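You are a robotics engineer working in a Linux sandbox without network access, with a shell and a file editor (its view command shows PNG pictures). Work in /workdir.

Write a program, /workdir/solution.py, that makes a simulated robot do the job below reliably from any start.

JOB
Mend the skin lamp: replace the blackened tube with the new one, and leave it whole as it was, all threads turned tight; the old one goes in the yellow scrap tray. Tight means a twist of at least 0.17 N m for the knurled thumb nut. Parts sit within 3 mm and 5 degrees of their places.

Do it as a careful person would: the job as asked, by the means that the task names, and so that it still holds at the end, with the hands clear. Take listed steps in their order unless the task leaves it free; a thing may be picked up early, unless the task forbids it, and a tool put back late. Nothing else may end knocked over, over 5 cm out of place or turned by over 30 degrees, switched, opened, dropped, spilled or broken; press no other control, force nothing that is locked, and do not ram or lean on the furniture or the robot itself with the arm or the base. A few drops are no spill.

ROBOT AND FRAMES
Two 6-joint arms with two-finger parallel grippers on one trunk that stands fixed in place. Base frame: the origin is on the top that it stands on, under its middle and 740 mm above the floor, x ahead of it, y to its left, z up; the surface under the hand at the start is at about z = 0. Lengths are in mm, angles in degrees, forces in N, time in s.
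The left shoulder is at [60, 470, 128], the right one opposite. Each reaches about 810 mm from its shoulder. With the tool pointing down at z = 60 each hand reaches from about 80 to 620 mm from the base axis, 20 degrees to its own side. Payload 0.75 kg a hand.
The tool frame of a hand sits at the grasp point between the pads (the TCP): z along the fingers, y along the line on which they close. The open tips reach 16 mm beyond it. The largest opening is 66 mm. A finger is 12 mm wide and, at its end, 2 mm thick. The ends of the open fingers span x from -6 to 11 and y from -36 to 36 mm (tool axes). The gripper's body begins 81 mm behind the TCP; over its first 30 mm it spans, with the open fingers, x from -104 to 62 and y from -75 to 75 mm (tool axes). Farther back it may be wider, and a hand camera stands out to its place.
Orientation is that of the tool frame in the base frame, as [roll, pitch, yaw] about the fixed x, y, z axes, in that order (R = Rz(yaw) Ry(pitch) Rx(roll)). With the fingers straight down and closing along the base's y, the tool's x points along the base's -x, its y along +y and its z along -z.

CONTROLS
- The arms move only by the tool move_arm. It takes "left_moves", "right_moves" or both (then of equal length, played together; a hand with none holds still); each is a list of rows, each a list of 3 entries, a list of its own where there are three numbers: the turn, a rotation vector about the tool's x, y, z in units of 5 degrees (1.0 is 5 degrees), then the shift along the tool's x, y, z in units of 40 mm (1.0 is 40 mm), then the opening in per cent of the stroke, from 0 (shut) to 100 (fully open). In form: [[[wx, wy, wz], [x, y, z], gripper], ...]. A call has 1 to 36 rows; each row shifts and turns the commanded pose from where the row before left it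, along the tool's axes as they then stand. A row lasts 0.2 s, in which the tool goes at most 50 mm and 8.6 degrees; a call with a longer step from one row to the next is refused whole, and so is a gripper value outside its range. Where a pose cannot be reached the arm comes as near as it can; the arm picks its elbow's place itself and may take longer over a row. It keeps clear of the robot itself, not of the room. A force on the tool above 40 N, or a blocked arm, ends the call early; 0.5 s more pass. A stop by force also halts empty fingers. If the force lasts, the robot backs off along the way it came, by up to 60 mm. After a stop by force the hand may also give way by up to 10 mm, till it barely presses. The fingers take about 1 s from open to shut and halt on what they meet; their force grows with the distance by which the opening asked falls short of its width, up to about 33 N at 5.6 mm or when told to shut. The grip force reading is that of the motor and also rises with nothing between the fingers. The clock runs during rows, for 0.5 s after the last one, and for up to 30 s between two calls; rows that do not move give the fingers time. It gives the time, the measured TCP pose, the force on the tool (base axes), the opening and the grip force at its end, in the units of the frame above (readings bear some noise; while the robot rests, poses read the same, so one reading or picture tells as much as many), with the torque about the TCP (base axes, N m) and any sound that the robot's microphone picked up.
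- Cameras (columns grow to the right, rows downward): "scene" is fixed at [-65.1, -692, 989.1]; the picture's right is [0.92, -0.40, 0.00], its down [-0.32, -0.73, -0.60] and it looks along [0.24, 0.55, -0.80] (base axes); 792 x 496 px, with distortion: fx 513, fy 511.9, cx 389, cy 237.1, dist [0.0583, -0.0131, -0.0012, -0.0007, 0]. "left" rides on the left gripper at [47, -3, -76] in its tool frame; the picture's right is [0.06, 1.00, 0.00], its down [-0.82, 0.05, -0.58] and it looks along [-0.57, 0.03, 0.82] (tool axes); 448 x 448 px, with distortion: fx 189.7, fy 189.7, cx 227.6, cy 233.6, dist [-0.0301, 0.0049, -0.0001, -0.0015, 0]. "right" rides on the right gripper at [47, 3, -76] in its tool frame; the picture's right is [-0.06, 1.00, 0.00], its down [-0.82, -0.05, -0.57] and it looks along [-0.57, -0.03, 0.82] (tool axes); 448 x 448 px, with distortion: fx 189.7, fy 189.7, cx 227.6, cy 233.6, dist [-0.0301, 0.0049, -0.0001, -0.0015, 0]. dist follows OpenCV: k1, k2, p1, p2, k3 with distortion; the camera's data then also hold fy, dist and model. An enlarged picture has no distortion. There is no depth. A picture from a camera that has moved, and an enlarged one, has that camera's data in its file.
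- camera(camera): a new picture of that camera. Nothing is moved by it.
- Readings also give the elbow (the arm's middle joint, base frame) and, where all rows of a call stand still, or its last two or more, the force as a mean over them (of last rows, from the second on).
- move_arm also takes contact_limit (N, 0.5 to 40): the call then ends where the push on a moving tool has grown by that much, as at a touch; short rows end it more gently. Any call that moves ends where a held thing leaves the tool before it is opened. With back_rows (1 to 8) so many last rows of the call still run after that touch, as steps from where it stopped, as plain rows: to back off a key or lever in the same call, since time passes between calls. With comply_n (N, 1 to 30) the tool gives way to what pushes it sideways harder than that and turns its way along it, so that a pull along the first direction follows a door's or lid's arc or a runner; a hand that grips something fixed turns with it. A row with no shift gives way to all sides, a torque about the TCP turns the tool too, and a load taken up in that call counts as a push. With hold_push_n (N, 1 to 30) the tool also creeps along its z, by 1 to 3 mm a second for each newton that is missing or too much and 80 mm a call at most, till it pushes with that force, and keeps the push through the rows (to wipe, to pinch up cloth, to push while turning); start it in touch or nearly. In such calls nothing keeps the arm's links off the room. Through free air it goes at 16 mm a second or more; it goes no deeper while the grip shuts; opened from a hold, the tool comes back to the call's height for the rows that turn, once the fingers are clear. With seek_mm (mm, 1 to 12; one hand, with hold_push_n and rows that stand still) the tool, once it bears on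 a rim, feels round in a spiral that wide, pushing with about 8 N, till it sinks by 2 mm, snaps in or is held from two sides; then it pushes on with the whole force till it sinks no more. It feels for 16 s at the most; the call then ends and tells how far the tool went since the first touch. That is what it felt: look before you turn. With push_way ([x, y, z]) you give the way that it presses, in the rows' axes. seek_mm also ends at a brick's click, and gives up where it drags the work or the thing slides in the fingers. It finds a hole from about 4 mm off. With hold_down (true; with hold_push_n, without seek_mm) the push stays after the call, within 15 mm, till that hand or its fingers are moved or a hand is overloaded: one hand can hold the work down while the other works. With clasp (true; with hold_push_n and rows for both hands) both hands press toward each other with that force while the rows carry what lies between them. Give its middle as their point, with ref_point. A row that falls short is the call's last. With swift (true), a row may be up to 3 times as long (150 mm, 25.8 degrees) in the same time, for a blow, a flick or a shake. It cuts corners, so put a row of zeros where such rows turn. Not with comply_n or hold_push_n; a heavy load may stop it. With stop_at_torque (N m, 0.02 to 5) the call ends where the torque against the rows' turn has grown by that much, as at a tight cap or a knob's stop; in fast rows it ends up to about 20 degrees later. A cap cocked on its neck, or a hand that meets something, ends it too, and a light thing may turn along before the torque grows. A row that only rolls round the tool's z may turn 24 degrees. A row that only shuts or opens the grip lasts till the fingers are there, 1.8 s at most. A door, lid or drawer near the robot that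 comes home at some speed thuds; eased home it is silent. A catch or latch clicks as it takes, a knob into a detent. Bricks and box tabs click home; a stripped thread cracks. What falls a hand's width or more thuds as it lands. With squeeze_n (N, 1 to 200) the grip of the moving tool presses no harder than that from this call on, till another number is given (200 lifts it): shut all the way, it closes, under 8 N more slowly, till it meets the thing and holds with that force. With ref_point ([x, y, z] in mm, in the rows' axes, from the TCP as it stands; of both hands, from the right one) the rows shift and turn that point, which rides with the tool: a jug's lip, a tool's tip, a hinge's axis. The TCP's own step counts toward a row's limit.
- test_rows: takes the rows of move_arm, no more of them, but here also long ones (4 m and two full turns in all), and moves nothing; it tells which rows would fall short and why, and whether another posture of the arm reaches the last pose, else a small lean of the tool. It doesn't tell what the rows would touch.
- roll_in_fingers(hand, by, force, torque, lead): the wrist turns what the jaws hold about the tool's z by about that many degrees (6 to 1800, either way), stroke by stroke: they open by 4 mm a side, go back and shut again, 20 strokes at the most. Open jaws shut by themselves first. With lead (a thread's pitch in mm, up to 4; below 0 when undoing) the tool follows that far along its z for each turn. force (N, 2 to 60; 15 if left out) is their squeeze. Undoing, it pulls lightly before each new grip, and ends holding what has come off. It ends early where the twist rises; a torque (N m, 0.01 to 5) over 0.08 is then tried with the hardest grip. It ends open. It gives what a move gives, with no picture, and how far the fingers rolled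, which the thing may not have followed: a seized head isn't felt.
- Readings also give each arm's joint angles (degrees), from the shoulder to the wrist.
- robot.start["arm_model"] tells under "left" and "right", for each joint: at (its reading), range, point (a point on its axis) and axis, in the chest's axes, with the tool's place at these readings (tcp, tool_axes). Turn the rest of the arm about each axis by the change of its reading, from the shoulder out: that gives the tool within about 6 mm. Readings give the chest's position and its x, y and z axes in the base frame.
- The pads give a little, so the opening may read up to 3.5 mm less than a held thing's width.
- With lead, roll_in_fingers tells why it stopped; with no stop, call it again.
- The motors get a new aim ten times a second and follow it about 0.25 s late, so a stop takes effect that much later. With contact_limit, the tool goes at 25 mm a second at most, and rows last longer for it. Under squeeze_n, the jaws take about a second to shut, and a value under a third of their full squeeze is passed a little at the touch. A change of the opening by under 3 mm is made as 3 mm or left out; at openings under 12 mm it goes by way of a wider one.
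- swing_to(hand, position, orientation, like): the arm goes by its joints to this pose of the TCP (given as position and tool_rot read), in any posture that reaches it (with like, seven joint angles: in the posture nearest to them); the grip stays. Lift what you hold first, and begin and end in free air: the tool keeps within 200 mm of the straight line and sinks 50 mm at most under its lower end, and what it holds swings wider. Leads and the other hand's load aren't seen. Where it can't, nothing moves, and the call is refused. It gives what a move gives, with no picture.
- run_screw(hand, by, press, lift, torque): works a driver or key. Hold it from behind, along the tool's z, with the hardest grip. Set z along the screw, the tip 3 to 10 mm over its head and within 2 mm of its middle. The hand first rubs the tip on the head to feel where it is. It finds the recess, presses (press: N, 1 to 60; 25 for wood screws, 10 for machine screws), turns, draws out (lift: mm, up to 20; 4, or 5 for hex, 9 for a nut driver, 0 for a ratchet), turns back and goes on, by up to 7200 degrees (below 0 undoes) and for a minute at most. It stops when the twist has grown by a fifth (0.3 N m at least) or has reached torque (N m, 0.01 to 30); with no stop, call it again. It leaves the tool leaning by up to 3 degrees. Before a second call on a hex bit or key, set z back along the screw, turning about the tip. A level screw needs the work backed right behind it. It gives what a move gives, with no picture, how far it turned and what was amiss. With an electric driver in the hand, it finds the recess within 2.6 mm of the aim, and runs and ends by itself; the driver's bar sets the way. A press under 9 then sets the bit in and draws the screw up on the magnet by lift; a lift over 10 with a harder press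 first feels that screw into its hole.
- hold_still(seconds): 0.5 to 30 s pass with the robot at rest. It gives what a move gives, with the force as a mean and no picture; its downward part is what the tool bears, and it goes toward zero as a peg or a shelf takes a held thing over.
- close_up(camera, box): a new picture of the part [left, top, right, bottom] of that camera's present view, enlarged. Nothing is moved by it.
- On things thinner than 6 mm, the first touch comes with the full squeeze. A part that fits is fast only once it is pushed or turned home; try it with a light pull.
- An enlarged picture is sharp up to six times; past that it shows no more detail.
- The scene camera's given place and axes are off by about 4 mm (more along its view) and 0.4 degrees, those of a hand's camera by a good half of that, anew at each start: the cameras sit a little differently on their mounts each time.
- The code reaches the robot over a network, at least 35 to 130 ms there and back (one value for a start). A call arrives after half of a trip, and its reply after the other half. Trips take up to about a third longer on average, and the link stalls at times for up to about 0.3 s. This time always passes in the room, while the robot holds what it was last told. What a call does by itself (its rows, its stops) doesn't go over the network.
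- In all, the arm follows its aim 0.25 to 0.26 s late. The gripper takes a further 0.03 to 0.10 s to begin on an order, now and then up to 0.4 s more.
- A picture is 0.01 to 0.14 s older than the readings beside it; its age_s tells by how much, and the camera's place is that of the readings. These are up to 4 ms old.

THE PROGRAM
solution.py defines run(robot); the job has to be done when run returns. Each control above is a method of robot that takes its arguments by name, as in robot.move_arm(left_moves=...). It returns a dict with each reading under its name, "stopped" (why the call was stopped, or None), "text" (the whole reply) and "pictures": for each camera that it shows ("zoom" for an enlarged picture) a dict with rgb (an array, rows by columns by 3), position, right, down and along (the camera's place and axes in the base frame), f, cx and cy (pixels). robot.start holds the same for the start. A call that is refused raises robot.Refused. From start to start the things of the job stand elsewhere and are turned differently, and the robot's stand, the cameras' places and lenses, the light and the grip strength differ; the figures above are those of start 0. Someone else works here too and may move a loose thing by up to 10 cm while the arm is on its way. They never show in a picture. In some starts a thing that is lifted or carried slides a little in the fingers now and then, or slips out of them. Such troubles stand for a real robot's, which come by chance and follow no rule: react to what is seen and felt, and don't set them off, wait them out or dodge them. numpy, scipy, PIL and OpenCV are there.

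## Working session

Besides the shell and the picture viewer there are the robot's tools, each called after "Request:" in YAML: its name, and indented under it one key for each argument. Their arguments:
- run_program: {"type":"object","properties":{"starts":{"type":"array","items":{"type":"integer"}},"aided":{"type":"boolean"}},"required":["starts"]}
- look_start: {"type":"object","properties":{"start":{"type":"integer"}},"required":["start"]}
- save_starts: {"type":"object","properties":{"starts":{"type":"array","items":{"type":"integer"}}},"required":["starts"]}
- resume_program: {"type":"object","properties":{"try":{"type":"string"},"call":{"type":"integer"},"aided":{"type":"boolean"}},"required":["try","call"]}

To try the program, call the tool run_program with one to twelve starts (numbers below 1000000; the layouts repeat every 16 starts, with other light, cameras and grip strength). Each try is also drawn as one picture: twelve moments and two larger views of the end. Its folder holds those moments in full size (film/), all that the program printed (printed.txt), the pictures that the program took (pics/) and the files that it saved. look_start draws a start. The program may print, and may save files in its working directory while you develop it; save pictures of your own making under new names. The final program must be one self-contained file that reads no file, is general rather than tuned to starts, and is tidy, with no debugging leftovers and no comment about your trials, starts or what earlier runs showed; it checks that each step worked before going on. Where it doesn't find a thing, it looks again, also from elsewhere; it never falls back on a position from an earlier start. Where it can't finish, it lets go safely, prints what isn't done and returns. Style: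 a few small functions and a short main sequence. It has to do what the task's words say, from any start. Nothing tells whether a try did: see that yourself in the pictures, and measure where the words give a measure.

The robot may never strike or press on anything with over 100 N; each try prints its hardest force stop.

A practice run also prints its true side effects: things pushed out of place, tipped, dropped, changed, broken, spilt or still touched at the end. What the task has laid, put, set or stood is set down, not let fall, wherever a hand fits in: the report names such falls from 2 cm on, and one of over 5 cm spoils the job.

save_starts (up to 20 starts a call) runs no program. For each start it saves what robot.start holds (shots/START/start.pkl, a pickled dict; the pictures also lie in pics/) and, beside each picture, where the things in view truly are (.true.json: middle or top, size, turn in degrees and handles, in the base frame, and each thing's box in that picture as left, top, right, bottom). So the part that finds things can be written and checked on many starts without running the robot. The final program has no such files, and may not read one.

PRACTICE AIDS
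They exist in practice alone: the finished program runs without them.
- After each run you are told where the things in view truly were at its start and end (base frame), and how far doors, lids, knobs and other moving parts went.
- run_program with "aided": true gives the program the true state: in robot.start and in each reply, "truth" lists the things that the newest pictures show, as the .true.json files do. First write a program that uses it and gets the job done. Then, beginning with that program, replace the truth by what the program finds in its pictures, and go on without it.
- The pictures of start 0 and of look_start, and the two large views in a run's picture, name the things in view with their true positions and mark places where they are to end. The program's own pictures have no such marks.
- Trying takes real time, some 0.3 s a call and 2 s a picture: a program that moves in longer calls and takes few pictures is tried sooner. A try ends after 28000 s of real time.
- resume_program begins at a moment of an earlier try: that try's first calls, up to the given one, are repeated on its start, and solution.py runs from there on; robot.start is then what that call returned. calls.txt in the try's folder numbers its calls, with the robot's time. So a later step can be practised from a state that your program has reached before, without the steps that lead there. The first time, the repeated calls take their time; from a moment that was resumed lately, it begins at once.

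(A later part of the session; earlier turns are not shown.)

View /workdir/v/a.png

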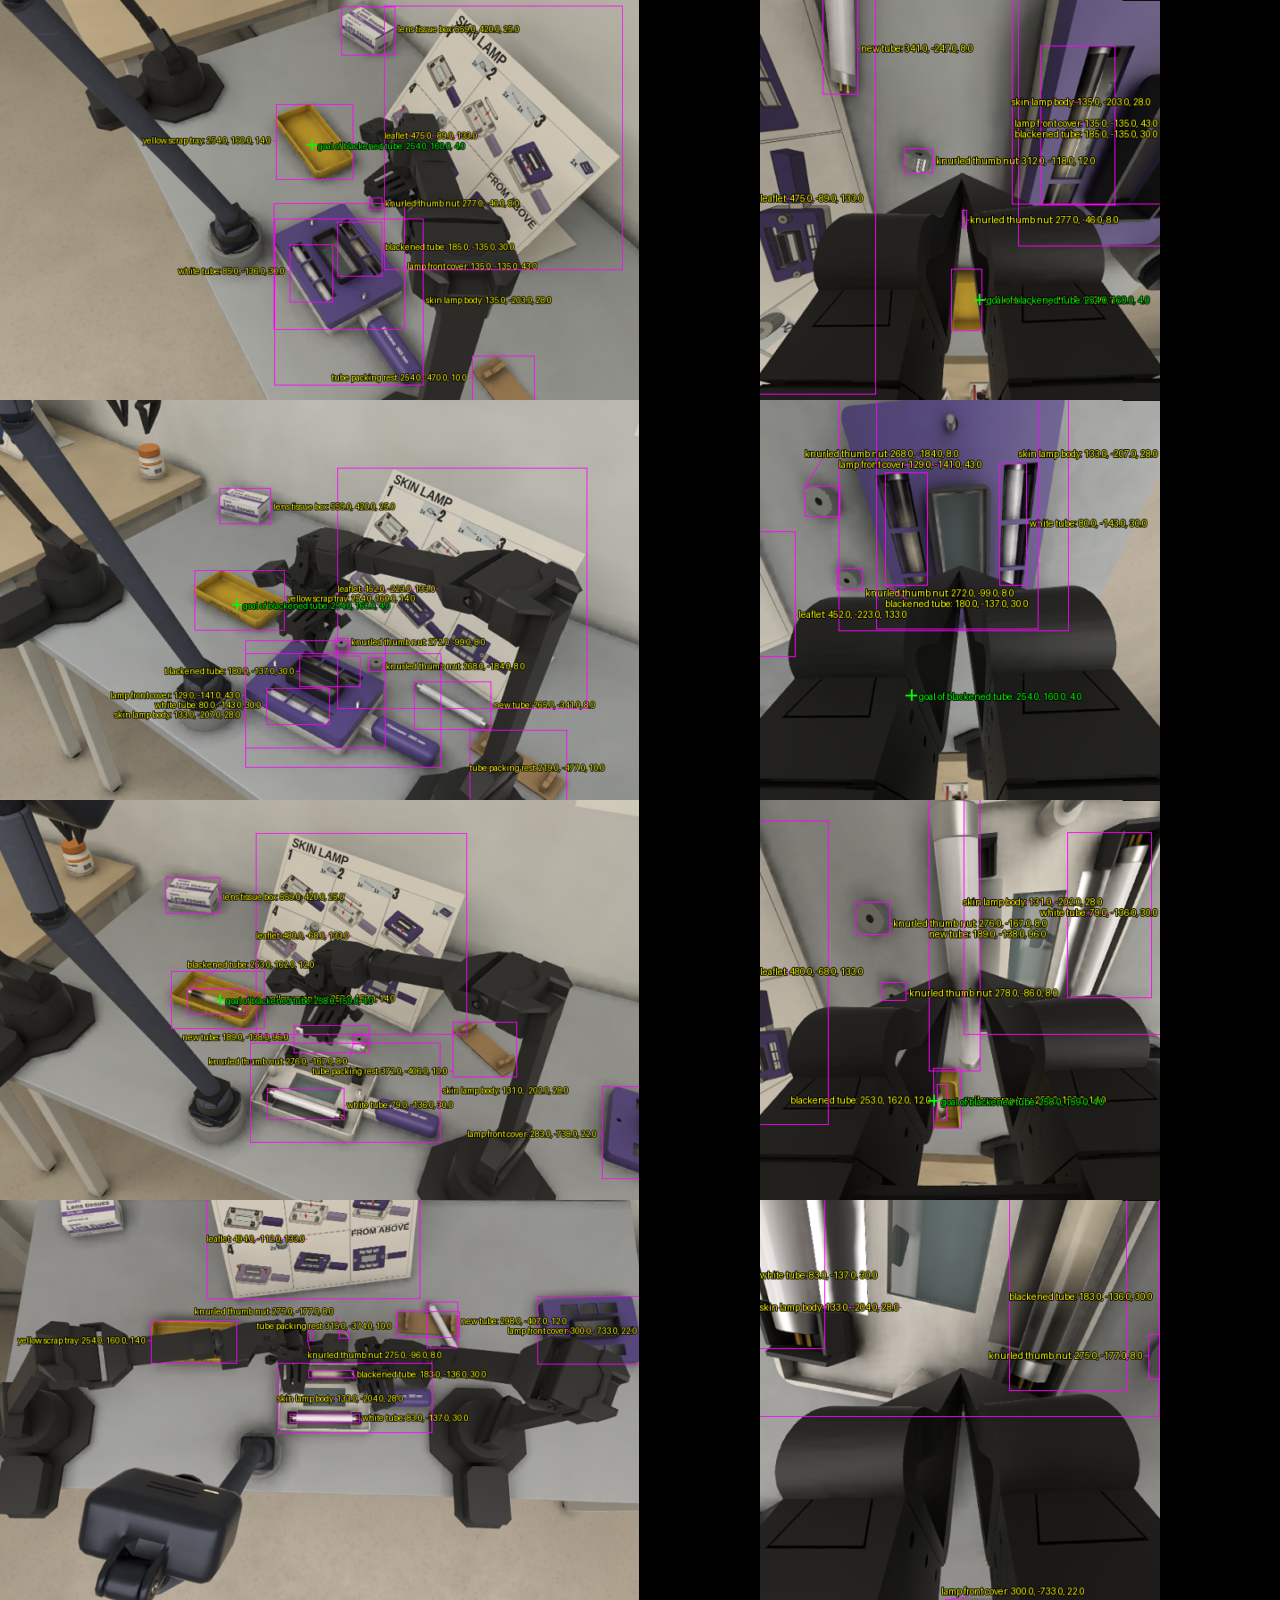

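```bash
cd /workdir && cat src/b_hand.py
```

```text
class Thing:
    """Something to be found, with the least fit that counts as a find and its last known pose."""

    def __init__(self, name, model, count, share, height=0, slack=(20, 20, 8, 4, 4, 5), small=False):
        self.name, self.model, self.count, self.share = name, model, count, share
        self.height, self.slack, self.small = height, slack, small
        self.pose, self.twins, self.is_level = None, [], False

    def locate(self, view, guess, radius, turn):
        """The thing's pose near the guess, or None; the places of its twins don't count."""
        turns, cell = ([0], .5) if self.small else (np.arange(-turn, turn + 1, 5), 2 + radius // 150)
        fits = [fit(view, self.model, start, self.slack)
                for start in [guess] + search(view, self.model, guess, radius, turns, cell)]
        fits = [f for f in fits if f.count >= self.count and f.share >= self.share
                and all(norm(f.pose[:2, 3] - twin[:2]) > 30 for twin in self.twins)]
        return max(fits, key=lambda f: f.count).pose if fits else None


# ---------------------------------------------------------------- hands

class Trouble(Exception):
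    """What keeps a step from going on."""


OPEN, LOOKOUT_HEIGHT = 66, 320
LOOKOUTS = ((110, 310), (240, 0), (240, 250), (200, -250), (380, -100))  # ahead of an arm's foot, and inward


class Hand:
    """One arm. Its pose is the reading, mended by the tilt and the sag that its camera has shown."""

    def __init__(self, robot, side, readings):
        self.robot, self.side, self.readings = robot, side, readings
        self.arm = robot.start['arm_model'][side]
        self.shoulder = np.array(self.arm['point'][1]) + readings['chest position']
        self.foot = self.shoulder[:2]
        self.tilt, self.sag, self.opening = np.zeros(3), 0, OPEN
        self.eye = inv(self.pose) @ View(robot.start['pictures'][side]).pose
        self.load, self.held, self.heard = None, np.eye(4), ''

    def read(self, name):
        return np.array(self.readings[f'{self.side}_{name}'], float)

    def read_pose(self):
        return frame(Rotation.from_euler('xyz', self.read('tool_rot'), degrees=True).as_matrix(), self.read('position'))

    def azimuth(self, pose):
        return bearing(pose[:2, 3] - self.foot)

    def wrist(self, pose):
        """The angle of the last joint in a pose that points down."""
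        return wrap(self.azimuth(pose) - bearing(pose[:3, 1]) + 90)

    def error(self, pose):
        return np.r_[0, 0, -self.sag, rot(0, 0, self.azimuth(pose)) @ self.tilt]

    @property
    def pose(self):
        return nudge(self.read_pose(), self.error(self.read_pose()))

    def is_at(self, goal, tolerance):
        miss = gap(goal, self.pose)
        return norm(miss[:2]) < tolerance and abs(miss[2]) < 4 and norm(miss[3:]) < 1.2 * tolerance

    def within_reach(self, pose):
        """The pose, brought down as far as the arm's length demands."""
        x, y, z = apply(pose, (0, 0, -200)) - self.shoulder
        ceiling = np.sqrt(max(590 ** 2 - x * x - y * y, 170 ** 2))
        return shift(0, 0, min(ceiling - z, 0)) @ pose

    def jacobian(self):
        chain, columns = shift(*self.readings['chest position']), []
        for j in (0, 1, 3, 4, 5, 6):
            axis, point = chain[:3, :3] @ self.arm['axis'][j], apply(chain, self.arm['point'][j])
            columns.append(np.r_[np.radians(np.cross(axis, self.read('position') - point)), axis])
            turn = rot(*axis * (self.read('joint angles')[j] - self.arm['at'][j]))
            chain = frame(turn, point - turn @ point) @ chain
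        return np.array(columns).T

    # Moving

    def play(self, steps, **options):
        """Run (turn, shift) steps in the tool's axes; tells whether one of the options stopped them."""
        rows = [[(turn / 5).tolist(), (way / 40).tolist(), 100 * self.opening / OPEN] for turn, way in steps]
        for first in range(0, len(rows), 36):
            reply = self.robot.move_arm(**{self.side + '_moves': rows[first:first + 36]}, **options)
            self.readings.update(reply)
            self.heard += ''.join(line for line in reply['text'].splitlines() if line.startswith('heard'))
            if self.load and self.read('width') < 8:
                raise Trouble(f'the {self.load.name} slipped out of the fingers')
            if 'out of reach' in reply['text'] or reply['stopped'] and not options:
                raise Trouble(reply['stopped'] or f"the {self.side} arm can't get there")
            if reply['stopped']:
                return True
        return False

    def go(self, *path, step=30, **options):
        now, steps = self.read_pose(), []
        for goal in path:
            change = gap(nudge(goal, -self.error(goal)), now)
            count = 1 + int(max(norm(change[:3]) / step, norm(change[3:]) / 8))
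            for _ in range(count):
                steps.append((change[3:] @ now[:3, :3] / count, change[:3] @ now[:3, :3] / count))
                now = nudge(now, change / count)
        return self.play(steps, **options)

    def rise(self, height, step=10):
        self.go(shift(0, 0, height) @ self.pose, step=step)

    def roll(self, angle, deeper=0, step=24, **options):
        count = 1 + int(abs(angle) / step)
        return self.play([(angle / count * Z, deeper / count * Z)] * count, **options)

    def push(self, force, **options):
        self.play([(0 * Z, 0 * Z)] * 8, hold_push_n=force, **options)

    def ease(self):
        """Take a push off, so that the hand doesn't plunge when it lets go."""
        for _ in range(12):
            if self.read('contact_force')[2] > 5:
                self.rise(2.5)

    def travel(self, goal, height=100):
        """Go up, then across to above the goal, keeping off the arm's foot and within the wrist's range."""
        start, end = (shift(0, 0, max(height - T[2, 3], 0)) @ T for T in (self.pose, goal))
        start[2, 3] = max(start[2, 3], end[2, 3])
        turn = self.azimuth(end) - self.azimuth(start) - self.wrist(end) + self.wrist(start)
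        lean, way = rotvec(end @ inv(frame(rot(0, 0, turn)) @ start)), (end - start)[:2, 3]
        path = [start] * 3
        for part in np.linspace(0, 1, 2 + int(max(norm(way) / 24, (abs(turn) + norm(lean)) / 7))):
            out = start[:2, 3] + part * way - self.foot
            place = np.r_[self.foot + unit(out) * max(norm(out), 185), start[2, 3]]
            path.append(frame(rot(*part * lean) @ rot(0, 0, part * turn) @ start[:3, :3], place))
        self.go(*map(self.within_reach, path + [path[-1], end]))

    def settle(self, goal, tolerance):
        """Come to rest at the goal with every joint arriving from the same side, past its friction."""
        for _ in range(4):
            joints = self.jacobian()
            up = np.linalg.solve(joints, [0, 0, 12, 0, 0, 0])
            side = np.sign(up)
            side[[0, 3, 5]] = 1, -np.sign(joints[:3, 0] @ joints[:3, 3]), 1
            detour = joints @ (side * np.maximum(abs(up), 1.4))
            self.go(*[nudge(goal, detour * part) for part in (1, 1, .7, .4, .2, .07, 0)])
            if self.is_at(goal, tolerance):
                return

    def lower(self, goal, beyond=12):
        """Feel the way down to the goal and beyond it; tells how far above it the hand came to bear."""
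        for _ in range(4):
            before = self.pose[2, 3]
            self.go(shift(0, 0, -beyond) @ goal, step=2.5, contact_limit=6)
            short = self.pose[2, 3] - goal[2, 3]
            if short < 2 or before - self.pose[2, 3] < 1:
                break
        return short

    # Gripping

    def jaws(self, opening):
        self.opening, self.load, self.held = opening, None, np.eye(4)
        self.roll(0)

    def grip(self, width):
        self.jaws(0)
        if not width - 4.5 < self.read('width') < width + 3:
            raise Trouble(f'the fingers shut to {self.read("width")} mm instead of {width} mm')

    def take(self, thing, width):
        self.grip(width)
        self.load, self.held = thing, inv(self.pose) @ thing.pose

    def release(self, opening):
        self.ease()
        if self.load:
            self.load.pose = self.pose @ self.held
        self.jaws(opening)
        self.rise(40, step=5)

    # Seeing

    def view(self, box=None):
        """A picture, or an enlarged part of it, with the fingers hidden."""
        view = View(self.robot.close_up(camera=self.side, box=box)['pictures']['zoom'] if box
                    else self.robot.camera(camera=self.side)['pictures'][self.side])
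        view.pose = self.pose @ self.eye
        finger = np.r_[corners((-3, -1.5, 17), (9.5, 3, 17)), corners((-34, 7, -70), (27, 38, -70))]
        for side in (1, -1):
            view.hide(apply(self.pose, (finger + self.read('width') / 2 * Y) * [1, side, 1]))
        return view

    def calibrate(self):
        """Find where the camera sits on its mount from how it sees the fingers."""
        self.jaws(40)
        view = View(self.robot.close_up(camera=self.side, box=[130, 110, 330, 310])['pictures']['zoom'])
        view.pose = self.eye
        fingers = fit(view, lambda eye: finger_edges(self.read('width')), np.eye(4), (2, 2, 2, .15, .15, .15))
        if fingers.share > .5:
            self.eye = inv(fingers.pose) @ self.eye
        self.jaws(OPEN)

    def note(self, thing, pose):
        """Keep the pose that was seen; a thing that is known to stand level shows the hand's own error."""
        if thing.is_level:
            seen = inv(self.pose) @ pose
            self.tilt += rot(0, 0, -self.azimuth(self.pose)) @ np.degrees(np.cross(pose[:3, 2], Z))
            self.sag += (self.pose @ seen)[2, 3] - thing.height
            pose = level(self.pose @ seen, thing.height)
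        thing.pose = pose

    def sight(self, thing):
        """See afresh where the thing is, and how the load sits in the fingers."""
        view = self.view()
        if self.load and self.load.model:
            pose = self.load.locate(view, self.pose @ self.held, 10, 0)
            self.held = self.held if pose is None else inv(self.pose) @ pose
        for radius, turn in ((20, 5), (130, 90)):
            pose = thing.locate(view, thing.pose, radius, turn)
            if pose is not None:
                self.note(thing, pose)
                return view
        raise Trouble(f"the {thing.name} isn't where it was")

    def look_down(self, place, box=None):
        if not self.load:
            self.opening = OPEN
        self.travel(down(0, (*place[:2], LOOKOUT_HEIGHT)))
        return self.view(box)

    def find(self, thing):
        """Look for the thing from high above: where it was last, then all over the arm's reach."""
        places = [self.foot + (ahead, -inward * np.sign(self.foot[1])) for ahead, inward in LOOKOUTS]
        for place in places if thing.pose is None else [thing.pose[:2, 3]] + places:
            view = self.look_down(place, [135, 30, 315, 210] if thing.small else None)
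            guess = frame(rot(0, 0, 90), (*place, thing.height))
            pose = thing.locate(view, guess, 170 if thing.small else 300, 90)
            if pose is not None:
                return self.note(thing, pose)
        raise Trouble(f"the {thing.name} can't be found")

    def line_up(self, thing, offset, hover, tolerance=1, height=100):
        """Hover over the pose that puts the load, or the bare tool, at this offset on the thing; give that pose."""
        if not self.load:
            self.jaws(OPEN)
        for tries in range(10):
            aim = shift(0, 0, hover) @ thing.pose @ offset @ inv(self.held)
            miss = gap(aim, self.pose)
            if tries and self.is_at(aim, tolerance * max(1, tries / 4)):
                return shift(0, 0, -hover) @ aim
            if norm(miss[:2]) > 25 or norm(miss[3:]) > 20:
                self.travel(aim, height)
            else:
                self.settle(aim, .7 * tolerance)
            self.sight(thing)
        raise Trouble(f"the hand doesn't come to rest over the {thing.name}")
```

```bash
cd /workdir && cat src/c_job.py
```

```text
# ---------------------------------------------------------------- the job

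STUDS, SEATS = (87, -87), (50, -50)  # along and across the lamp
NUT_WIDTH, TUBE_WIDTH, HOOD_WIDTH = 24, 16, 48
STROKE, THREAD = 270, 2170  # degrees
COVER_CARRY = 135


def free_spot(hand, wish, half_size):
    """The middle of the bare patch of table that lies nearest to the wish."""
    view, cell = hand.look_down(wish), 3
    points = plane(wish, 110, cell, 0)
    pixels = view.pixels(points)
    shown = sample(view.blind, pixels) == 0
    light, warm = (cv2.GaussianBlur(sample(view.maps[name], pixels), (0, 0), 1) for name in ('light', 'warm'))
    bare = shown & (np.hypot(*np.gradient(light)) < .06) & (abs(warm - np.median(warm[shown])) < .05)
    patch = np.ones(2 * np.array(half_size) // cell + 1, np.uint8)
    reach = norm(points[..., :2] - hand.foot, axis=2)
    spots = points[(cv2.erode(bare.astype(np.uint8), patch, borderValue=0) > 0) & (reach > 220) & (reach < 540)]
    if not len(spots):
        raise Trouble('there is no bare patch of table')
    return frame(rot(0, 0, 90), spots[norm(spots[:, :2] - wish[:2], axis=1).argmin()])


def set_down(hand, pose, opening, height=100):
    goal = pose @ inv(hand.held)
    hand.travel(goal, height)
    hand.go(shift(0, 0, 25) @ goal, step=15)
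    if hand.lower(goal) > 8:
        raise Trouble(f'something is in the way of the {hand.load.name}')
    hand.release(opening)


class Job:
    def __init__(self, robot):
        readings = dict(robot.start)
        self.left, self.right = Hand(robot, 'left', readings), Hand(robot, 'right', readings)
        self.lamp = Thing('lamp', cover_edges, 60, .45)
        self.cover = Thing('cover', cover_edges, 60, .45, -22)
        self.tray = Thing('tray', tray_edges, 50, .6)
        self.new_tube = Thing('new tube', tube_edges, 50, .65, 10)
        self.old_tube = Thing('old tube', None, 65, .65, 10)
        self.nuts = {stud: Thing('nut', nut_edges, 30, .35, 0, (5, 5, 5, 1, 1, .1), small=True) for stud in STUDS}
        self.lamp.is_level = self.tray.is_level = True
        self.seat = self.nut_spot = self.cover_spot = None

    def stand_back(self, hand):
        hand.travel(down(0, (*hand.foot + (240, 0), LOOKOUT_HEIGHT)))

    def survey(self):
        for hand in (self.left, self.right):
            self.stand_back(hand)
            hand.calibrate()
        self.right.find(self.lamp)
        self.right.line_up(self.lamp, down(0, (0, 0, 130)), 0, 10)
        view = self.right.sight(self.lamp)
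        ends = [[(along, seat + side, 34) for along in (-52, -46, -40) for side in (-4, 0, 4)] for seat in SEATS]
        light = sample(view.maps['light'], view.pixels(apply(self.lamp.pose, ends))).mean(1)
        if np.ptp(light) < .25:
            raise Trouble('neither tube looks blackened')
        self.seat = SEATS[light.argmin()]
        self.nut_spot = free_spot(self.right, apply(self.lamp.pose, (0, -130, 0)), (36, 76))

    def facing(self, stud):
        """The heading on the lamp at which the camera sees most of the cover from over this stud."""
        wrist = self.right.wrist(self.lamp.pose @ down(0, (stud, 0, 0)))
        return wrist - 150 if stud > 0 else 0

    def straddle_nut(self, stud):
        hand = self.right
        goal = hand.line_up(self.lamp, down(self.facing(stud), (stud, 0, 66)), 24)
        hand.jaws(NUT_WIDTH + 10)
        if hand.lower(goal, beyond=0) > 4:
            raise Trouble("the fingers don't get down beside the nut")

    def stroke(self, way, angle=STROKE, **options):
        """Take a new grip on the nut and turn it; way is 1 to tighten and -1 to undo."""
        hand = self.right
        hand.ease()
        hand.jaws(NUT_WIDTH + 10)
        hand.roll(-way * STROKE / 2 - hand.read('joint angles')[6], np.clip(hand.pose[2, 3] - 66, -2, 2))
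        hand.grip(NUT_WIDTH)
        return hand.roll(way * angle, way * angle / 360, **options)

    def take_off_nut(self, stud):
        hand, nut = self.right, self.nuts[stud]
        self.straddle_nut(stud)
        self.stroke(-1, 30, step=5, hold_push_n=10)
        for _ in range(THREAD // STROKE + 1):
            self.stroke(-1)
        nut.pose = frame(self.lamp.pose, apply(hand.pose, (0, 0, 16)))
        hand.jaws(NUT_WIDTH + 10)
        hand.roll(hand.wrist(nut.pose @ down(0)) - hand.read('joint angles')[6])
        hand.take(nut, NUT_WIDTH)
        hand.rise(25, step=4)
        set_down(hand, self.nut_spot @ shift(40 * np.sign(stud), 0, 0), NUT_WIDTH + 12, 90)
        hand.sight(nut)

    def pick_cover(self):
        hand = self.right
        goal = hand.line_up(self.cover, down(0, (3, 0, 65)), 25, height=COVER_CARRY)
        if hand.lower(goal, beyond=0) > 4:
            raise Trouble("the fingers don't get down beside the hood")
        hand.take(self.cover, HOOD_WIDTH)
        hand.rise(45, step=4)

    def take_off_cover(self):
        hand = self.right
        self.cover_spot = free_spot(hand, hand.foot + (240, -310), (100, 125))
        self.cover.pose = self.lamp.pose
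        self.pick_cover()
        set_down(hand, self.cover_spot @ shift(0, 0, -22), OPEN, COVER_CARRY)
        hand.sight(self.cover)
        self.lamp.model, self.lamp.share = body_edges, .55

    def take_out_tube(self):
        left, right, lamp = self.left, self.right, self.lamp
        left.find(self.tray)
        grip = down(180, (40, self.seat, 30), 16) @ shift(-3, 0, -8)
        left.line_up(lamp, shift(70, 0, 90) @ grip, 0, 10)

        prop = right.line_up(lamp, down(-165, (-78, .42 * self.seat, 14), -7) @ shift(-3, 0, -16), 50, 1.5, 130)
        right.jaws(0)
        if right.lower(prop) > 5:
            raise Trouble("the fingers don't reach the lamp's floor")
        goal = left.line_up(lamp, grip, 30)
        left.jaws(TUBE_WIDTH + 14)
        if left.lower(goal, beyond=0) > 4:
            raise Trouble("the fingers don't get down beside the old tube")
        for force in (10, 18, 22):
            right.push(force)
        self.old_tube.pose = lamp.pose @ shift(0, self.seat, 30)
        left.take(self.old_tube, TUBE_WIDTH)
        for _ in range(20):
            left.rise(4, step=3)
            if 'pop' in left.heard:
                break
        else:
            raise Trouble("the old tube doesn't come out")
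        left.rise(30)
        left.travel(self.tray.pose @ shift(30, 0, 0) @ inv(left.held))
        right.rise(70, step=5)

    def scrap_tube(self):
        hand = self.left
        goal = hand.line_up(self.tray, shift(0, 0, 12), 60, 2)
        if hand.lower(goal) > 12:
            raise Trouble("the old tube doesn't reach the tray's floor")
        hand.release(TUBE_WIDTH + 8)
        self.stand_back(hand)

    def pick_tube(self):
        hand, tube = self.right, self.new_tube
        tube.twins = [apply(self.lamp.pose, (0, -self.seat, 30))]
        hand.find(tube)
        if abs(hand.wrist(tube.pose)) > 90:
            tube.pose = tube.pose @ frame(rot(0, 0, 180))
        hand.line_up(tube, down(0), 80, 5)
        view = hand.sight(tube)
        places = np.arange(-32, 33, 4)
        prints = [[(along + x, y, -4) for x in (-10, -5, 0, 5, 10) for y in (-22, -15, 15, 22)] for along in places]
        cardboard = (sample(view.maps['warm'], view.pixels(apply(tube.pose, prints))) > .15).mean(1)
        along = places[(cardboard + .003 * abs(places)).argmin()]
        goal = hand.line_up(tube, down(0, (along + 3, 0, 8)), 35)
        hand.jaws(TUBE_WIDTH + 14)
        if hand.lower(goal, beyond=3) > 5:
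            raise Trouble("the fingers don't get down beside the new tube")
        hand.take(tube, TUBE_WIDTH)
        hand.rise(40, step=5)

    def put_in_tube(self):
        hand = self.right
        self.pick_tube()
        goal = hand.line_up(self.lamp, shift(0, self.seat, 30), 22, .7)
        if hand.lower(goal) > 4:
            raise Trouble("the new tube doesn't go into its cradles")
        for force in (12, 18, 24, 30):
            if 'snap' not in hand.heard:
                hand.push(force)
        if 'snap' not in hand.heard:
            raise Trouble("the new tube doesn't snap in")
        hand.release(TUBE_WIDTH + 10)
        hand.line_up(self.lamp, down(0, (3, 0, 100)), 0, 5)

    def put_on_cover(self):
        hand, lamp = self.right, self.lamp
        self.pick_cover()
        lens = Thing('lens', lens_edges, 40, .3, 0, (8, 8, 1, .05, .05, 3))
        lens.pose = lamp.pose
        goal = hand.line_up(lens, np.eye(4), 20, .6, COVER_CARRY)
        if hand.lower(goal) > 3:
            hand.push(10)
        if hand.pose[2, 3] - goal[2, 3] > 3:
            hand.push(10, seek_mm=4)
        if hand.pose[2, 3] - goal[2, 3] > 3:
            raise Trouble("the cover doesn't go over the studs")
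        hand.release(OPEN)
        hand.sight(self.cover)
        lamp.model, lamp.share, lamp.pose = cover_edges, .45, level(self.cover.pose, 0)

    def put_on_nut(self, stud):
        hand, nut = self.right, self.nuts[stud]
        goal = hand.line_up(nut, down(0, (0, 0, 16)), 28, .8)
        hand.jaws(NUT_WIDTH + 10)
        if hand.lower(goal) > 4:
            raise Trouble("the fingers don't get down beside the nut")
        hand.take(nut, NUT_WIDTH)
        goal = hand.line_up(self.lamp, frame(rot(0, 0, self.facing(stud)), (stud, 0, 51)), 11, .6, 95)
        if hand.lower(goal) > 2.5:
            hand.push(8, seek_mm=3)
        if hand.pose[2, 3] - goal[2, 3] > 2.5:
            raise Trouble("the nut doesn't go onto its stud")
        hand.release(NUT_WIDTH + 10)

    def tighten_nut(self, stud):
        hand = self.right
        self.straddle_nut(stud)
        self.stroke(1, hold_push_n=5)
        for strokes in range(THREAD // STROKE + 4):
            if self.stroke(1, step=16, stop_at_torque=.15):
                break
        else:
            raise Trouble("the nut doesn't get tight")
        for _ in range(8):
            if hand.read('moment')[2] < .4:
                hand.roll(3)
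        hand.release(NUT_WIDTH + 10)


def run(robot):
    job = Job(robot)
    job.survey()
    for stud in STUDS:
        job.take_off_nut(stud)
    job.take_off_cover()
    job.take_out_tube()
    job.scrap_tube()
    job.put_in_tube()
    job.put_on_cover()
    for stud in STUDS:
        job.put_on_nut(stud)
        job.tighten_nut(stud)
    job.stand_back(job.right)
```

```bash
cd /workdir && cat src/a_vision.py; cat dev/tail.py; cat mk.sh; cat dev/x1.py; cat dev/ed.py; cat dev/pv.py; ls; ls runs* | head -50
```

```text
"""Mend the skin lamp: nuts off, cover off, change the blackened tube, cover on, nuts tight.

Things are found by fitting models of their edges to the pictures. The hands lie some way
off their readings, so each one is lined up by its own camera just above its goal.
Poses are 4 x 4 matrices, in mm and degrees. The lamp's frame lies on the table under the
middle of the cover, with x along the tubes; the cover shares it while it is in place.
"""
from collections import namedtuple
from functools import lru_cache
from itertools import product

import cv2
import numpy as np
from numpy.linalg import inv, norm
from scipy.spatial.transform import Rotation

X, Y, Z = np.eye(3)


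# ---------------------------------------------------------------- geometry

def rot(*vector):
    return Rotation.from_rotvec(vector, degrees=True).as_matrix()


def rotvec(R):
    return Rotation.from_matrix(R[:3, :3]).as_rotvec(degrees=True)


def frame(R, place=(0, 0, 0)):
    T = np.eye(4)
    T[:3, :3], T[:3, 3] = R[:3, :3], place
    return T


def shift(*way):
    return frame(np.eye(3), way)


def apply(T, points):
    return np.asarray(points, float) @ T[:3, :3].T + T[:3, 3]


def unit(v):
    return v / (norm(v, axis=-1, keepdims=True) + 1e-12)


def wrap(angle, period=360):
    return (angle + period / 2) % period - period / 2


def bearing(v):
    return np.degrees(np.arctan2(v[1], v[0]))


def gap(A, B):
    """The shift and the turn that take pose B to pose A."""
    return np.r_[A[:3, 3] - B[:3, 3], rotvec(A @ inv(B))]


def nudge(T, change):
    return frame(rot(*change[3:]) @ T[:3, :3], T[:3, 3] + change[:3])


def level(T, height):
    return frame(rot(0, 0, bearing(T[:3, 0])), (T[0, 3], T[1, 3], height))


def down(heading, place=(0, 0, 0), lean=0):
    """A tool pose with the fingers down, the camera facing the heading, the wrist leaning back."""
    return frame(rot(0, 0, heading) @ np.diag([-1., 1, -1]) @ rot(0, -lean, 0), place)


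def corners(low, high):
    return np.array(list(product(*zip(low, high))), float)


# ---------------------------------------------------------------- edge models
# A model gives the edges that show from an eye. Across an edge the named map of the picture,
# times gain, falls from inside to outside; on mirroring metal it may go either way.

Edges = namedtuple('Edges', 'points along outward map gain either', defaults=[False])


def outline(boxes, step=3):
    """Points and normals on the straight sides of boxes (x, y, half x, half y, corner)."""
    rows = []
    for (x, y, hx, hy, corner), side in product(boxes, (1, -1)):
        xs, ys = (np.linspace(corner - h, h - corner, int(2 * (h - corner) / step) + 2) for h in (hx, hy))
        rows += [(x + t, y + side * hy, 0, side) for t in xs] + [(x + side * hx, y + t, side, 0) for t in ys]
    return np.array(rows, float)


def silhouette(shape, bottom, top, eye, behind=()):
    """The edges of an upright prism, but for those hidden behind the given blocks."""
    outward = np.c_[shape[:, 2:], np.zeros(len(shape))]
    facing = ((eye[:2] - shape[:, :2]) * shape[:, 2:]).sum(1) > 0
    points = np.c_[shape[:, :2], np.where(facing, bottom, top)]
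    for block in behind:
        cuts = (np.array(block)[:, None] - points) / (eye - points + 1e-9)
        free = np.maximum(cuts.min(0).max(1), 0) >= cuts.max(0).min(1)
        points, outward = points[free], outward[free]
    return points, np.cross(outward, Z), outward


def ring(radius, height, count):
    outward = np.array([rot(0, 0, 360 * i / count) @ X for i in range(count)])
    return radius * outward + height * Z, np.cross(outward, Z), outward


RIM, INNER_RIM = outline([(0, 0, 100, 76, 10)]), outline([(0, 0, 97, 73, 10)])
HOOD, LENS, TRAY = outline([(0, 0, 50, 24, 7)]), outline([(0, 0, 47, 21, 2)], 2), outline([(0, 0, 95, 45, 10)])
WINDOWS = outline([(x, y, 19.5, 12.75, 2) for x in (-43, 0, 43) for y in (-50, 50)]) * [1, 1, -1, -1]
CRADLES = outline([(x, y, 10.6, 12, 1.5) for x in (-69, 69) for y in (-50, 50)], 1.5)


def cover_edges(eye):
    hood = [((-51, -25, 45.1), (51, 25, 66))]
    return [Edges(*silhouette(RIM, 22, 45, eye, hood), 'purple', 1),
            Edges(*silhouette(WINDOWS, 42, 45, eye, hood), 'purple', 1),
            Edges(*silhouette(HOOD, 45, 65, eye), 'purple', -1)]


def lens_edges(eye):
    return [Edges(*silhouette(LENS, 14, 14, eye), 'light', -2.5)]


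def body_edges(eye):
    tubes = [((-74, y - 8, 22), (74, y + 8, 35.9)) for y in (-50, 50)]
    closed_sides = CRADLES[CRADLES[:, 0] * CRADLES[:, 2] >= 0]
    return lens_edges(eye) + [Edges(*silhouette(closed_sides, 14, 36.5, eye, tubes), 'light', -1),
                              Edges(*silhouette(RIM, 22, 22, eye), 'light', 3),
                              Edges(*silhouette(INNER_RIM, 22, 22, eye), 'light', -3)]


def tray_edges(eye):
    return [Edges(*silhouette(TRAY, 2, 28, eye), 'warm', 3)]


def nut_edges(eye):
    return [Edges(*ring(radius, 16, 40), 'light', 4, True) for radius in (3.35, 11.95)]


def tube_edges(eye):
    """The sides of the glass and its borders with the caps; the tube lies along x."""
    toward, rim = unit(eye * [0, 1, 1]), np.arccos(8 / max(norm(eye[1:]), 9))
    angles = rim * np.r_[np.repeat([1, -1], 40), np.tile(np.linspace(-.7, .7, 12), 2)]
    sides, ends = np.split(np.outer(np.cos(angles), toward) + np.outer(np.sin(angles), np.cross(X, toward)), [80])
    axis, axial = np.outer(np.tile(np.linspace(-57, 57, 40), 2), X), np.outer(np.repeat([1, -1], 12), X)
    return [Edges(axis + 8 * sides, np.tile(X, (80, 1)), sides, 'light', 4),
            Edges(59 * axial + 8 * ends, np.cross(X, ends), axial, 'light', 4)]


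def finger_edges(opening):
    heel, toe, outer = np.array([(-2.1, 0, 16), (7.9, 0, 16), (7.9, 1.43, 16)])
    lines = ((heel, (-14.28, 4, -40), 20, (-1, -1, 0)), (toe, heel - toe, 10, (0, -1, 1)),
             (outer, (6.06, 12.6, -30), 20, (1, 0, 0)))
    rows = [np.array([start + np.array(run) * (i + 1) / (count + 1) + opening / 2 * Y, run, out]) * [1, side, 1]
            for side in (1, -1) for start, run, count, out in lines for i in range(count)]
    points, along, outward = np.array(rows).transpose(1, 0, 2)
    return [Edges(points, unit(along), outward, 'light', -1.5)]


# ---------------------------------------------------------------- vision

class View:
    """A picture, its colour maps, the camera's pose and the pixels that aren't to be used."""

    def __init__(self, picture):
        self.rgb = cv2.GaussianBlur(picture['rgb'].astype(np.float32), (0, 0), .7)
        axes = np.array([picture['right'], picture['down'], picture['along']]).T
        self.pose = frame(Rotation.from_matrix(axes).as_matrix(), picture['position'])
        self.focus = np.array([picture['f'], picture.get('fy', picture['f'])])
        self.centre = np.array([picture['cx'], picture['cy']]) - .5
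        self.distortion = picture.get('dist', [0] * 5)
        r, g, b = cv2.split(self.rgb)
        warm = (g - b) / (g + b + 12)
        self.maps = dict(light=np.log((r + g + b) / 3 + 15), warm=warm, purple=np.clip(-10 * warm - .5, 0, 1))
        self.blind = np.ones(r.shape, np.uint8)
        self.blind[4:-4, 4:-4] = 0

    def pixels(self, points):
        x, y, z = np.moveaxis(apply(inv(self.pose), points), -1, 0)
        x, y = x / np.maximum(z, 1), y / np.maximum(z, 1)
        k1, k2, p1, p2, _ = self.distortion
        r = np.minimum(x * x + y * y, 4)
        bend = 1 + k1 * r + k2 * r * r + 2 * np.clip(p1 * y + p2 * x, -.01, .01)
        return np.stack([x * bend + p2 * r, y * bend + p1 * r], -1) * self.focus + self.centre

    def hide(self, points):
        cv2.fillConvexPoly(self.blind, cv2.convexHull(np.clip(self.pixels(points), -9999, 9999).astype(np.int32)), 1)


def sample(image, pixels):
    grid = np.clip(pixels, -9999, 9999).astype(np.float32).reshape(len(pixels), -1, 2)
    values = cv2.remap(image, grid[..., 0], grid[..., 1], cv2.INTER_LINEAR, borderMode=cv2.BORDER_REPLICATE)
    return values.reshape(pixels.shape[:-1] + image.shape[2:])


def plane(middle, cells, cell, height):
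    x, y = np.mgrid[-cells:cells + 1, -cells:cells + 1] * cell
    return np.dstack([middle[0] + x, middle[1] + y, np.full(x.shape, height)])


def match_edges(view, pose, edges, reach):
    """For each model point: the nearby edge's pixel and normal, if it is found, if it is in view."""
    at, ahead, out = (view.pixels(apply(pose, edges.points + .1 * d)) for d in (0, edges.along, edges.outward))
    normal = unit((ahead - at)[:, ::-1] * [1, -1])
    normal *= np.sign(((out - at) * normal).sum(1))[:, None]
    shown = sample(view.blind, at) == 0
    offsets = np.arange(-reach - 2, reach + 2.1, .5)
    line = edges.gain * sample(view.maps[edges.map], at[:, None] + normal[:, None] * offsets[:, None])
    fall, offsets = (line[:, :-8] + line[:, 2:-6] - line[:, 6:-2] - line[:, 8:]) / 2, offsets[4:-4]
    fall, each = abs(fall) if edges.either else fall, np.arange(len(at))
    best = (fall * (1 - .5 * (offsets / reach) ** 2)).argmax(1)
    at, found = at + normal * offsets[best, None], shown & (fall[each, best] > .4)
    # The steepest change of colour gives the edge to a fraction of a pixel.
    offsets = np.arange(-3.5, 3.6, .5)
    colour = sample(view.rgb, at[:, None] + normal[:, None] * offsets[:, None])
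    slope = ((colour[:, 3:] - colour[:, :-3]) * unit(colour[:, -3] - colour[:, 2])[:, None]).sum(2)
    peak = slope[:, 1:-1].argmax(1) + 1
    a, b, c = (slope[each, peak + i] for i in (-1, 0, 1))
    at = at + normal * (offsets[peak] + .75 + .5 * np.clip((a - c) / (2 * (a - 2 * b + c) - 1e-6), -1, 1))[:, None]
    return at, normal, found & (b >= a) & (b >= c) & (sample(view.blind, at) == 0), shown


Fit = namedtuple('Fit', 'pose count share')


def fit(view, model, guess, slack):
    """Pull a model onto the picture; slack tells how far off each of the guess's six values may be."""
    pose, stiffness = guess, 1 / np.square(slack, dtype=float)
    for reach in (12, 6, 3, 2, 2):
        groups = [edges for edges in model(apply(inv(pose), view.pose[:3, 3])) if len(edges.points)]
        at, normal, found, shown = map(np.concatenate, zip(*[match_edges(view, pose, e, reach) for e in groups]))
        points, at, normal = np.concatenate([e.points for e in groups])[found], at[found], normal[found]
        for scale in np.maximum(reach / np.arange(1, 6), .5):
            placed = apply(pose, points)
            pixels = view.pixels(placed)
            miss = ((at - pixels) * normal).sum(1)
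            slope = np.stack([((view.pixels(placed + .01 * d) - pixels) * normal).sum(1) / .01 for d in (X, Y, Z)], 1)
            slope = np.c_[slope, np.radians(np.cross(placed - pose[:3, 3], slope))]
            weighted = slope.T * .5 / (scale + miss ** 2 / scale) ** 2
            pose = nudge(pose, np.linalg.solve(weighted @ slope + np.diag(stiffness),
                                               weighted @ miss - stiffness * gap(pose, guess)))
    count = (abs(miss) < .8).sum()
    return Fit(pose, count, count / max(shown.sum(), 1))


def search(view, model, guess, radius, turns, cell, count=4):
    """The poses, shifted and turned on the table from the guess, that lie best on edges."""
    cell = max(cell, .7 * norm(guess[:3, 3] - view.pose[:3, 3]) / view.focus[0])
    size = max(norm(edges.points, axis=1).max() for edges in model(1000 * Z))
    span, margin = int(radius / cell), int(size / cell) + 2

    @lru_cache(None)
    def field(name, gain, either, height):
        pixels = view.pixels(plane(guess[:3, 3], span + margin, cell, height))
        flat = cv2.GaussianBlur(-3 * gain * sample(view.maps[name], pixels), (0, 0), .6)
        fall = np.gradient(flat, axis=0) + 1j * np.gradient(flat, axis=1)
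        usable = cv2.dilate(sample(view.blind, pixels), None) == 0
        return ((usable * fall / np.hypot(abs(fall), .6)) ** (1 + either)).astype(np.complex64)

    poses, scores = [nudge(guess, np.r_[0, 0, 0, 0, 0, turn]) for turn in turns], []
    for pose in poses:
        groups, score = model(apply(inv(pose), view.pose[:3, 3])), 0
        skip = 1 + sum(len(edges.points) for edges in groups) // 200 * 2
        for edges in groups:
            for point, out in zip(edges.points[::skip] @ pose[:3, :3].T, edges.outward[::skip] @ pose[:3, :3].T):
                i, j = margin + np.round(point[:2] / cell).astype(int)
                near = field(*edges[3:], pose[2, 3] + 4 * round(point[2] / 4))[i:i + 2 * span + 1, j:j + 2 * span + 1]
                score = score + (near * complex(out[0], -out[1]) ** (1 + edges.either)).real
        scores.append(score)
    scores, found, apart = np.array(scores), [], 1 + margin // 6
    for _ in range(count):
        turn, i, j = np.unravel_index(scores.argmax(), scores.shape)
        found.append(shift((i - span) * cell, (j - span) * cell, 0) @ poses[turn])
        scores[:, max(i - apart, 0):i + apart + 1, max(j - apart, 0):j + apart + 1] = -np.inf
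    return found


# ================= development wrapper =================
import re, time, pickle, traceback, sys
np.set_printoptions(precision=2, suppress=True, linewidth=220)
LOG, OUT, VIEWS = [], [], []
def say(*a): OUT.append(' '.join(str(x) for x in a))
class Logged:
    def __init__(s, r): s.r = r; s.start = r.start; s.Refused = r.Refused; LOG.append(('start', {}, r.start))
    def __getattr__(s, n):
        f = getattr(s.r, n)
        def g(**k):
            o = f(**k); LOG.append((n, k, o))
            if n == 'move_arm':
                sd = 'left' if 'left_moves' in k else 'right'; fr = sys._getframe(2); names = []
                while fr and len(names) < 3:
                    if fr.f_code.co_name != 'wrapped': names.append(fr.f_code.co_name)
                    fr = fr.f_back
                extra = [l for l in o['text'].split('\n') if not l.startswith(('left_', 'right_', 'chest', 'clock', 'stopped')) and 'allow a turn' not in l]
                say(f'  #{len(LOG)-1}', o['clock'], sd[0], '<'.join(names), o[sd + '_position'], 'J', o[sd + '_joint angles'][6], 'F', o[sd + '_contact_force'], 'Mz', o[sd + '_moment'][2], 'w', o[sd + '_width'], {a: b for a, b in k.items() if 'moves' not in a} or '', re.sub(r'stopped in (row \d+) .*?: (.{30}).*', r'\1 \2', o['stopped'] or ''), extra or '')
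            return o
        return g
KEY = {'lamp': 'body', 'lens': 'body', 'old tube': 'blackened'}
def truths(name):
    t = LOG[-1][2].get('truth') or []
    return [(o['centre'], o['yaw'], o.get('tilt')) for o in t if KEY.get(name, name) in o['name'] and 'centre' in o]
def trace(owner, name, after=None):
    f = getattr(owner, name)
    def wrapped(*a, **k):
        if not after: say(f'== {name}', [x for x in a[1:] if isinstance(x, (int, float))], f'#{len(LOG)-1}')
        r = f(*a, **k)
        if after: after(r, *a, **k)
        return r
    wrapped.__name__, wrapped.__doc__ = f.__name__, f.__doc__
    setattr(owner, name, wrapped)
FITS = []
_fit = fit
def fit(*a):
    f = _fit(*a); FITS.append(f); return f
def p6(T): return np.r_[T[:3, 3], np.degrees(T[2, :2]), bearing(T[:3, 0])].round(1).tolist()
def located(r, thing, view, guess, radius, *a):
    F = sorted(FITS[-5:], key=lambda f: -f.count); VIEWS.append((len(LOG) - 1, thing.name, thing.model.__name__, view.pose, guess, r, np.packbits(view.blind)))
    say(f'  @{len(LOG)-1}', thing.name, radius, None if r is None else p6(r), [(int(f.count), round(float(f.share), 2)) for f in F if f is F[0] or norm(gap(f.pose, F[0].pose)) > 3][:2], truths(thing.name))
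trace(Thing, 'locate', located)
trace(Hand, 'lower', lambda r, h, *a, **k: say('  short', round(r, 1), gap(h.pose, a[0])))
trace(Hand, 'line_up', lambda r, h, t, o, hover, *a, **k: say('  lined', t.name, gap(h.pose, shift(0, 0, hover) @ r), 'tilt', h.tilt, 'sag', round(h.sag, 1), 'held', p6(h.held)))
for _n, _f in list(vars(Job).items()):
    if callable(_f) and not _n.startswith('_') and _n not in ('facing', 'stroke'): trace(Job, _n)
_init = Trouble.__init__
def _trouble(s, *a): _init(s, *a); say('!! TROUBLE', a, f'#{len(LOG)-1}')
Trouble.__init__ = _trouble
_run = run
def run(robot):
    t = time.time()
    try: _run(Logged(robot))
    except Exception as e: say(traceback.format_exc()); print('EXC', repr(e)[:150], [f.name for f in traceback.extract_tb(e.__traceback__) if f.name not in ('wrapped', 'run')])
    finally:
        print('calls', len(LOG) - 1, 'real', round(time.time() - t))
        pickle.dump(LOG, open('log.pkl', 'wb')); pickle.dump(VIEWS, open('views.pkl', 'wb')); open('trace.txt', 'w').write('\n'.join(OUT) + '\n')
#!/bin/bash
cd /workdir; cat src/a_vision.py src/b_hand.py src/c_job.py > dev/sol.py
if [ "$1" = final ]; then cp dev/sol.py solution.py; else cat dev/sol.py dev/tail.py $1 > solution.py; fi
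python -c "import solution" && wc -l dev/sol.py; rm -rf __pycache__
def _run(robot):
    now = robot.start; robot.start = dict(pickle.load(open('/workdir/runs/018_start32/log.pkl','rb'))[0][2])
    job = Job(robot); left, right, lamp = job.left, job.right, job.lamp; left.readings.update(now)
    lamp.pose = frame(rot(0,0,90),(131,-140,0)); lamp.model, lamp.share = body_edges, .55; job.seat = -50
    left.calibrate(); right.rise(100); right.calibrate()
    left.find(job.tray)
    grip = down(180, (40, job.seat, 30), 16) @ shift(-3, 0, -8)
    left.line_up(lamp, shift(70, 0, 90) @ grip, 0, 10)
    prop = right.line_up(lamp, down(-165, (-78, .42 * job.seat, 14), -6) @ shift(-3, 0, -16), 50, 1.5, 130)
    right.jaws(0); right.lower(prop)
    for u, th in ((40,16),(30,16),(20,16),(10,16)):
        G = lamp.pose @ down(180, (u, job.seat, 30), th) @ shift(-3, 0, -8); rows = []; T = left.read_pose()
        for G in (shift(0,0,60) @ G, shift(0,0,30) @ G, G):
            G = nudge(G, -left.error(G)); d = gap(G, T); rows.append([(d[3:] @ T[:3,:3] / 5).tolist(), (d[:3] @ T[:3,:3] / 40).tolist(), 45]); T = G
        say(u, th, robot.test_rows(left_moves=rows)['text'][:300])
    goal = left.line_up(lamp, grip, 30)
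    left.jaws(TUBE_WIDTH + 14); left.lower(goal, beyond=0)
    for f in (10, 18): right.push(f)
    job.old_tube.pose = lamp.pose @ shift(0, job.seat, 30)
    left.take(job.old_tube, TUBE_WIDTH); robot.camera(camera='scene')
    for _ in range(20):
        left.rise(4, step=3); say('      right', right.read('position'), right.read('contact_force'), left.read('joint angles'))
        if 'pop' in left.heard: break
    left.rise(30); left.view()
    left.travel(job.tray.pose @ shift(30, 0, 0) @ inv(left.held))
    right.rise(70, step=5)
    job.scrap_tube()
    job.put_in_tube()
def edit(path, *pairs):
    path = '/workdir/' + path; s = open(path).read()
    for a, b in zip(pairs[::2], pairs[1::2]):
        assert s.count(a) == 1, (s.count(a), a)
        s = s.replace(a, b)
    open(path, 'w').write(s)
import sys; sys.path.insert(0,'/workdir/dev')
from off import *
L=log(sys.argv[1])
if len(sys.argv)==2: print([(i,n[:2],k['camera'][0]) for i,(n,k,r) in enumerate(L) if 'camera' in k])
else:
    ims=[]
    for i in map(int,sys.argv[3:]):
        im=list(L[i][2]['pictures'].values())[0]['rgb'][:,:,::-1]; im=(255*(im/255.)**.75).astype(np.uint8).copy(); cv2.putText(im,str(i),(5,20),0,.7,(0,0,255),2); ims.append(im)
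    sheet(ims,int(sys.argv[2]),'a')
dev
mk.sh
pics
runs
shots
solution.py
src
start0
v
002_start2
002_start4
003_start4
004_start10
004_start8
005_start10
006_start10
007_start10
008_start10
009_start10
010_start10
011_start10
012_start10
013_start10
014_start10
015_start10
016_start16
016_start17
016_start18
016_start21
016_start22
016_start23
016_start24
016_start25
016_start27
016_start28
016_start30
016_start31
017_start32
017_start33
017_start34
017_start35
018_start32
018_start33
018_start34
018_start35
019_start32
020_start32
021_start33
021_start34
021_start35
021_start36
021_start37
021_start38
021_start39
021_start40
```

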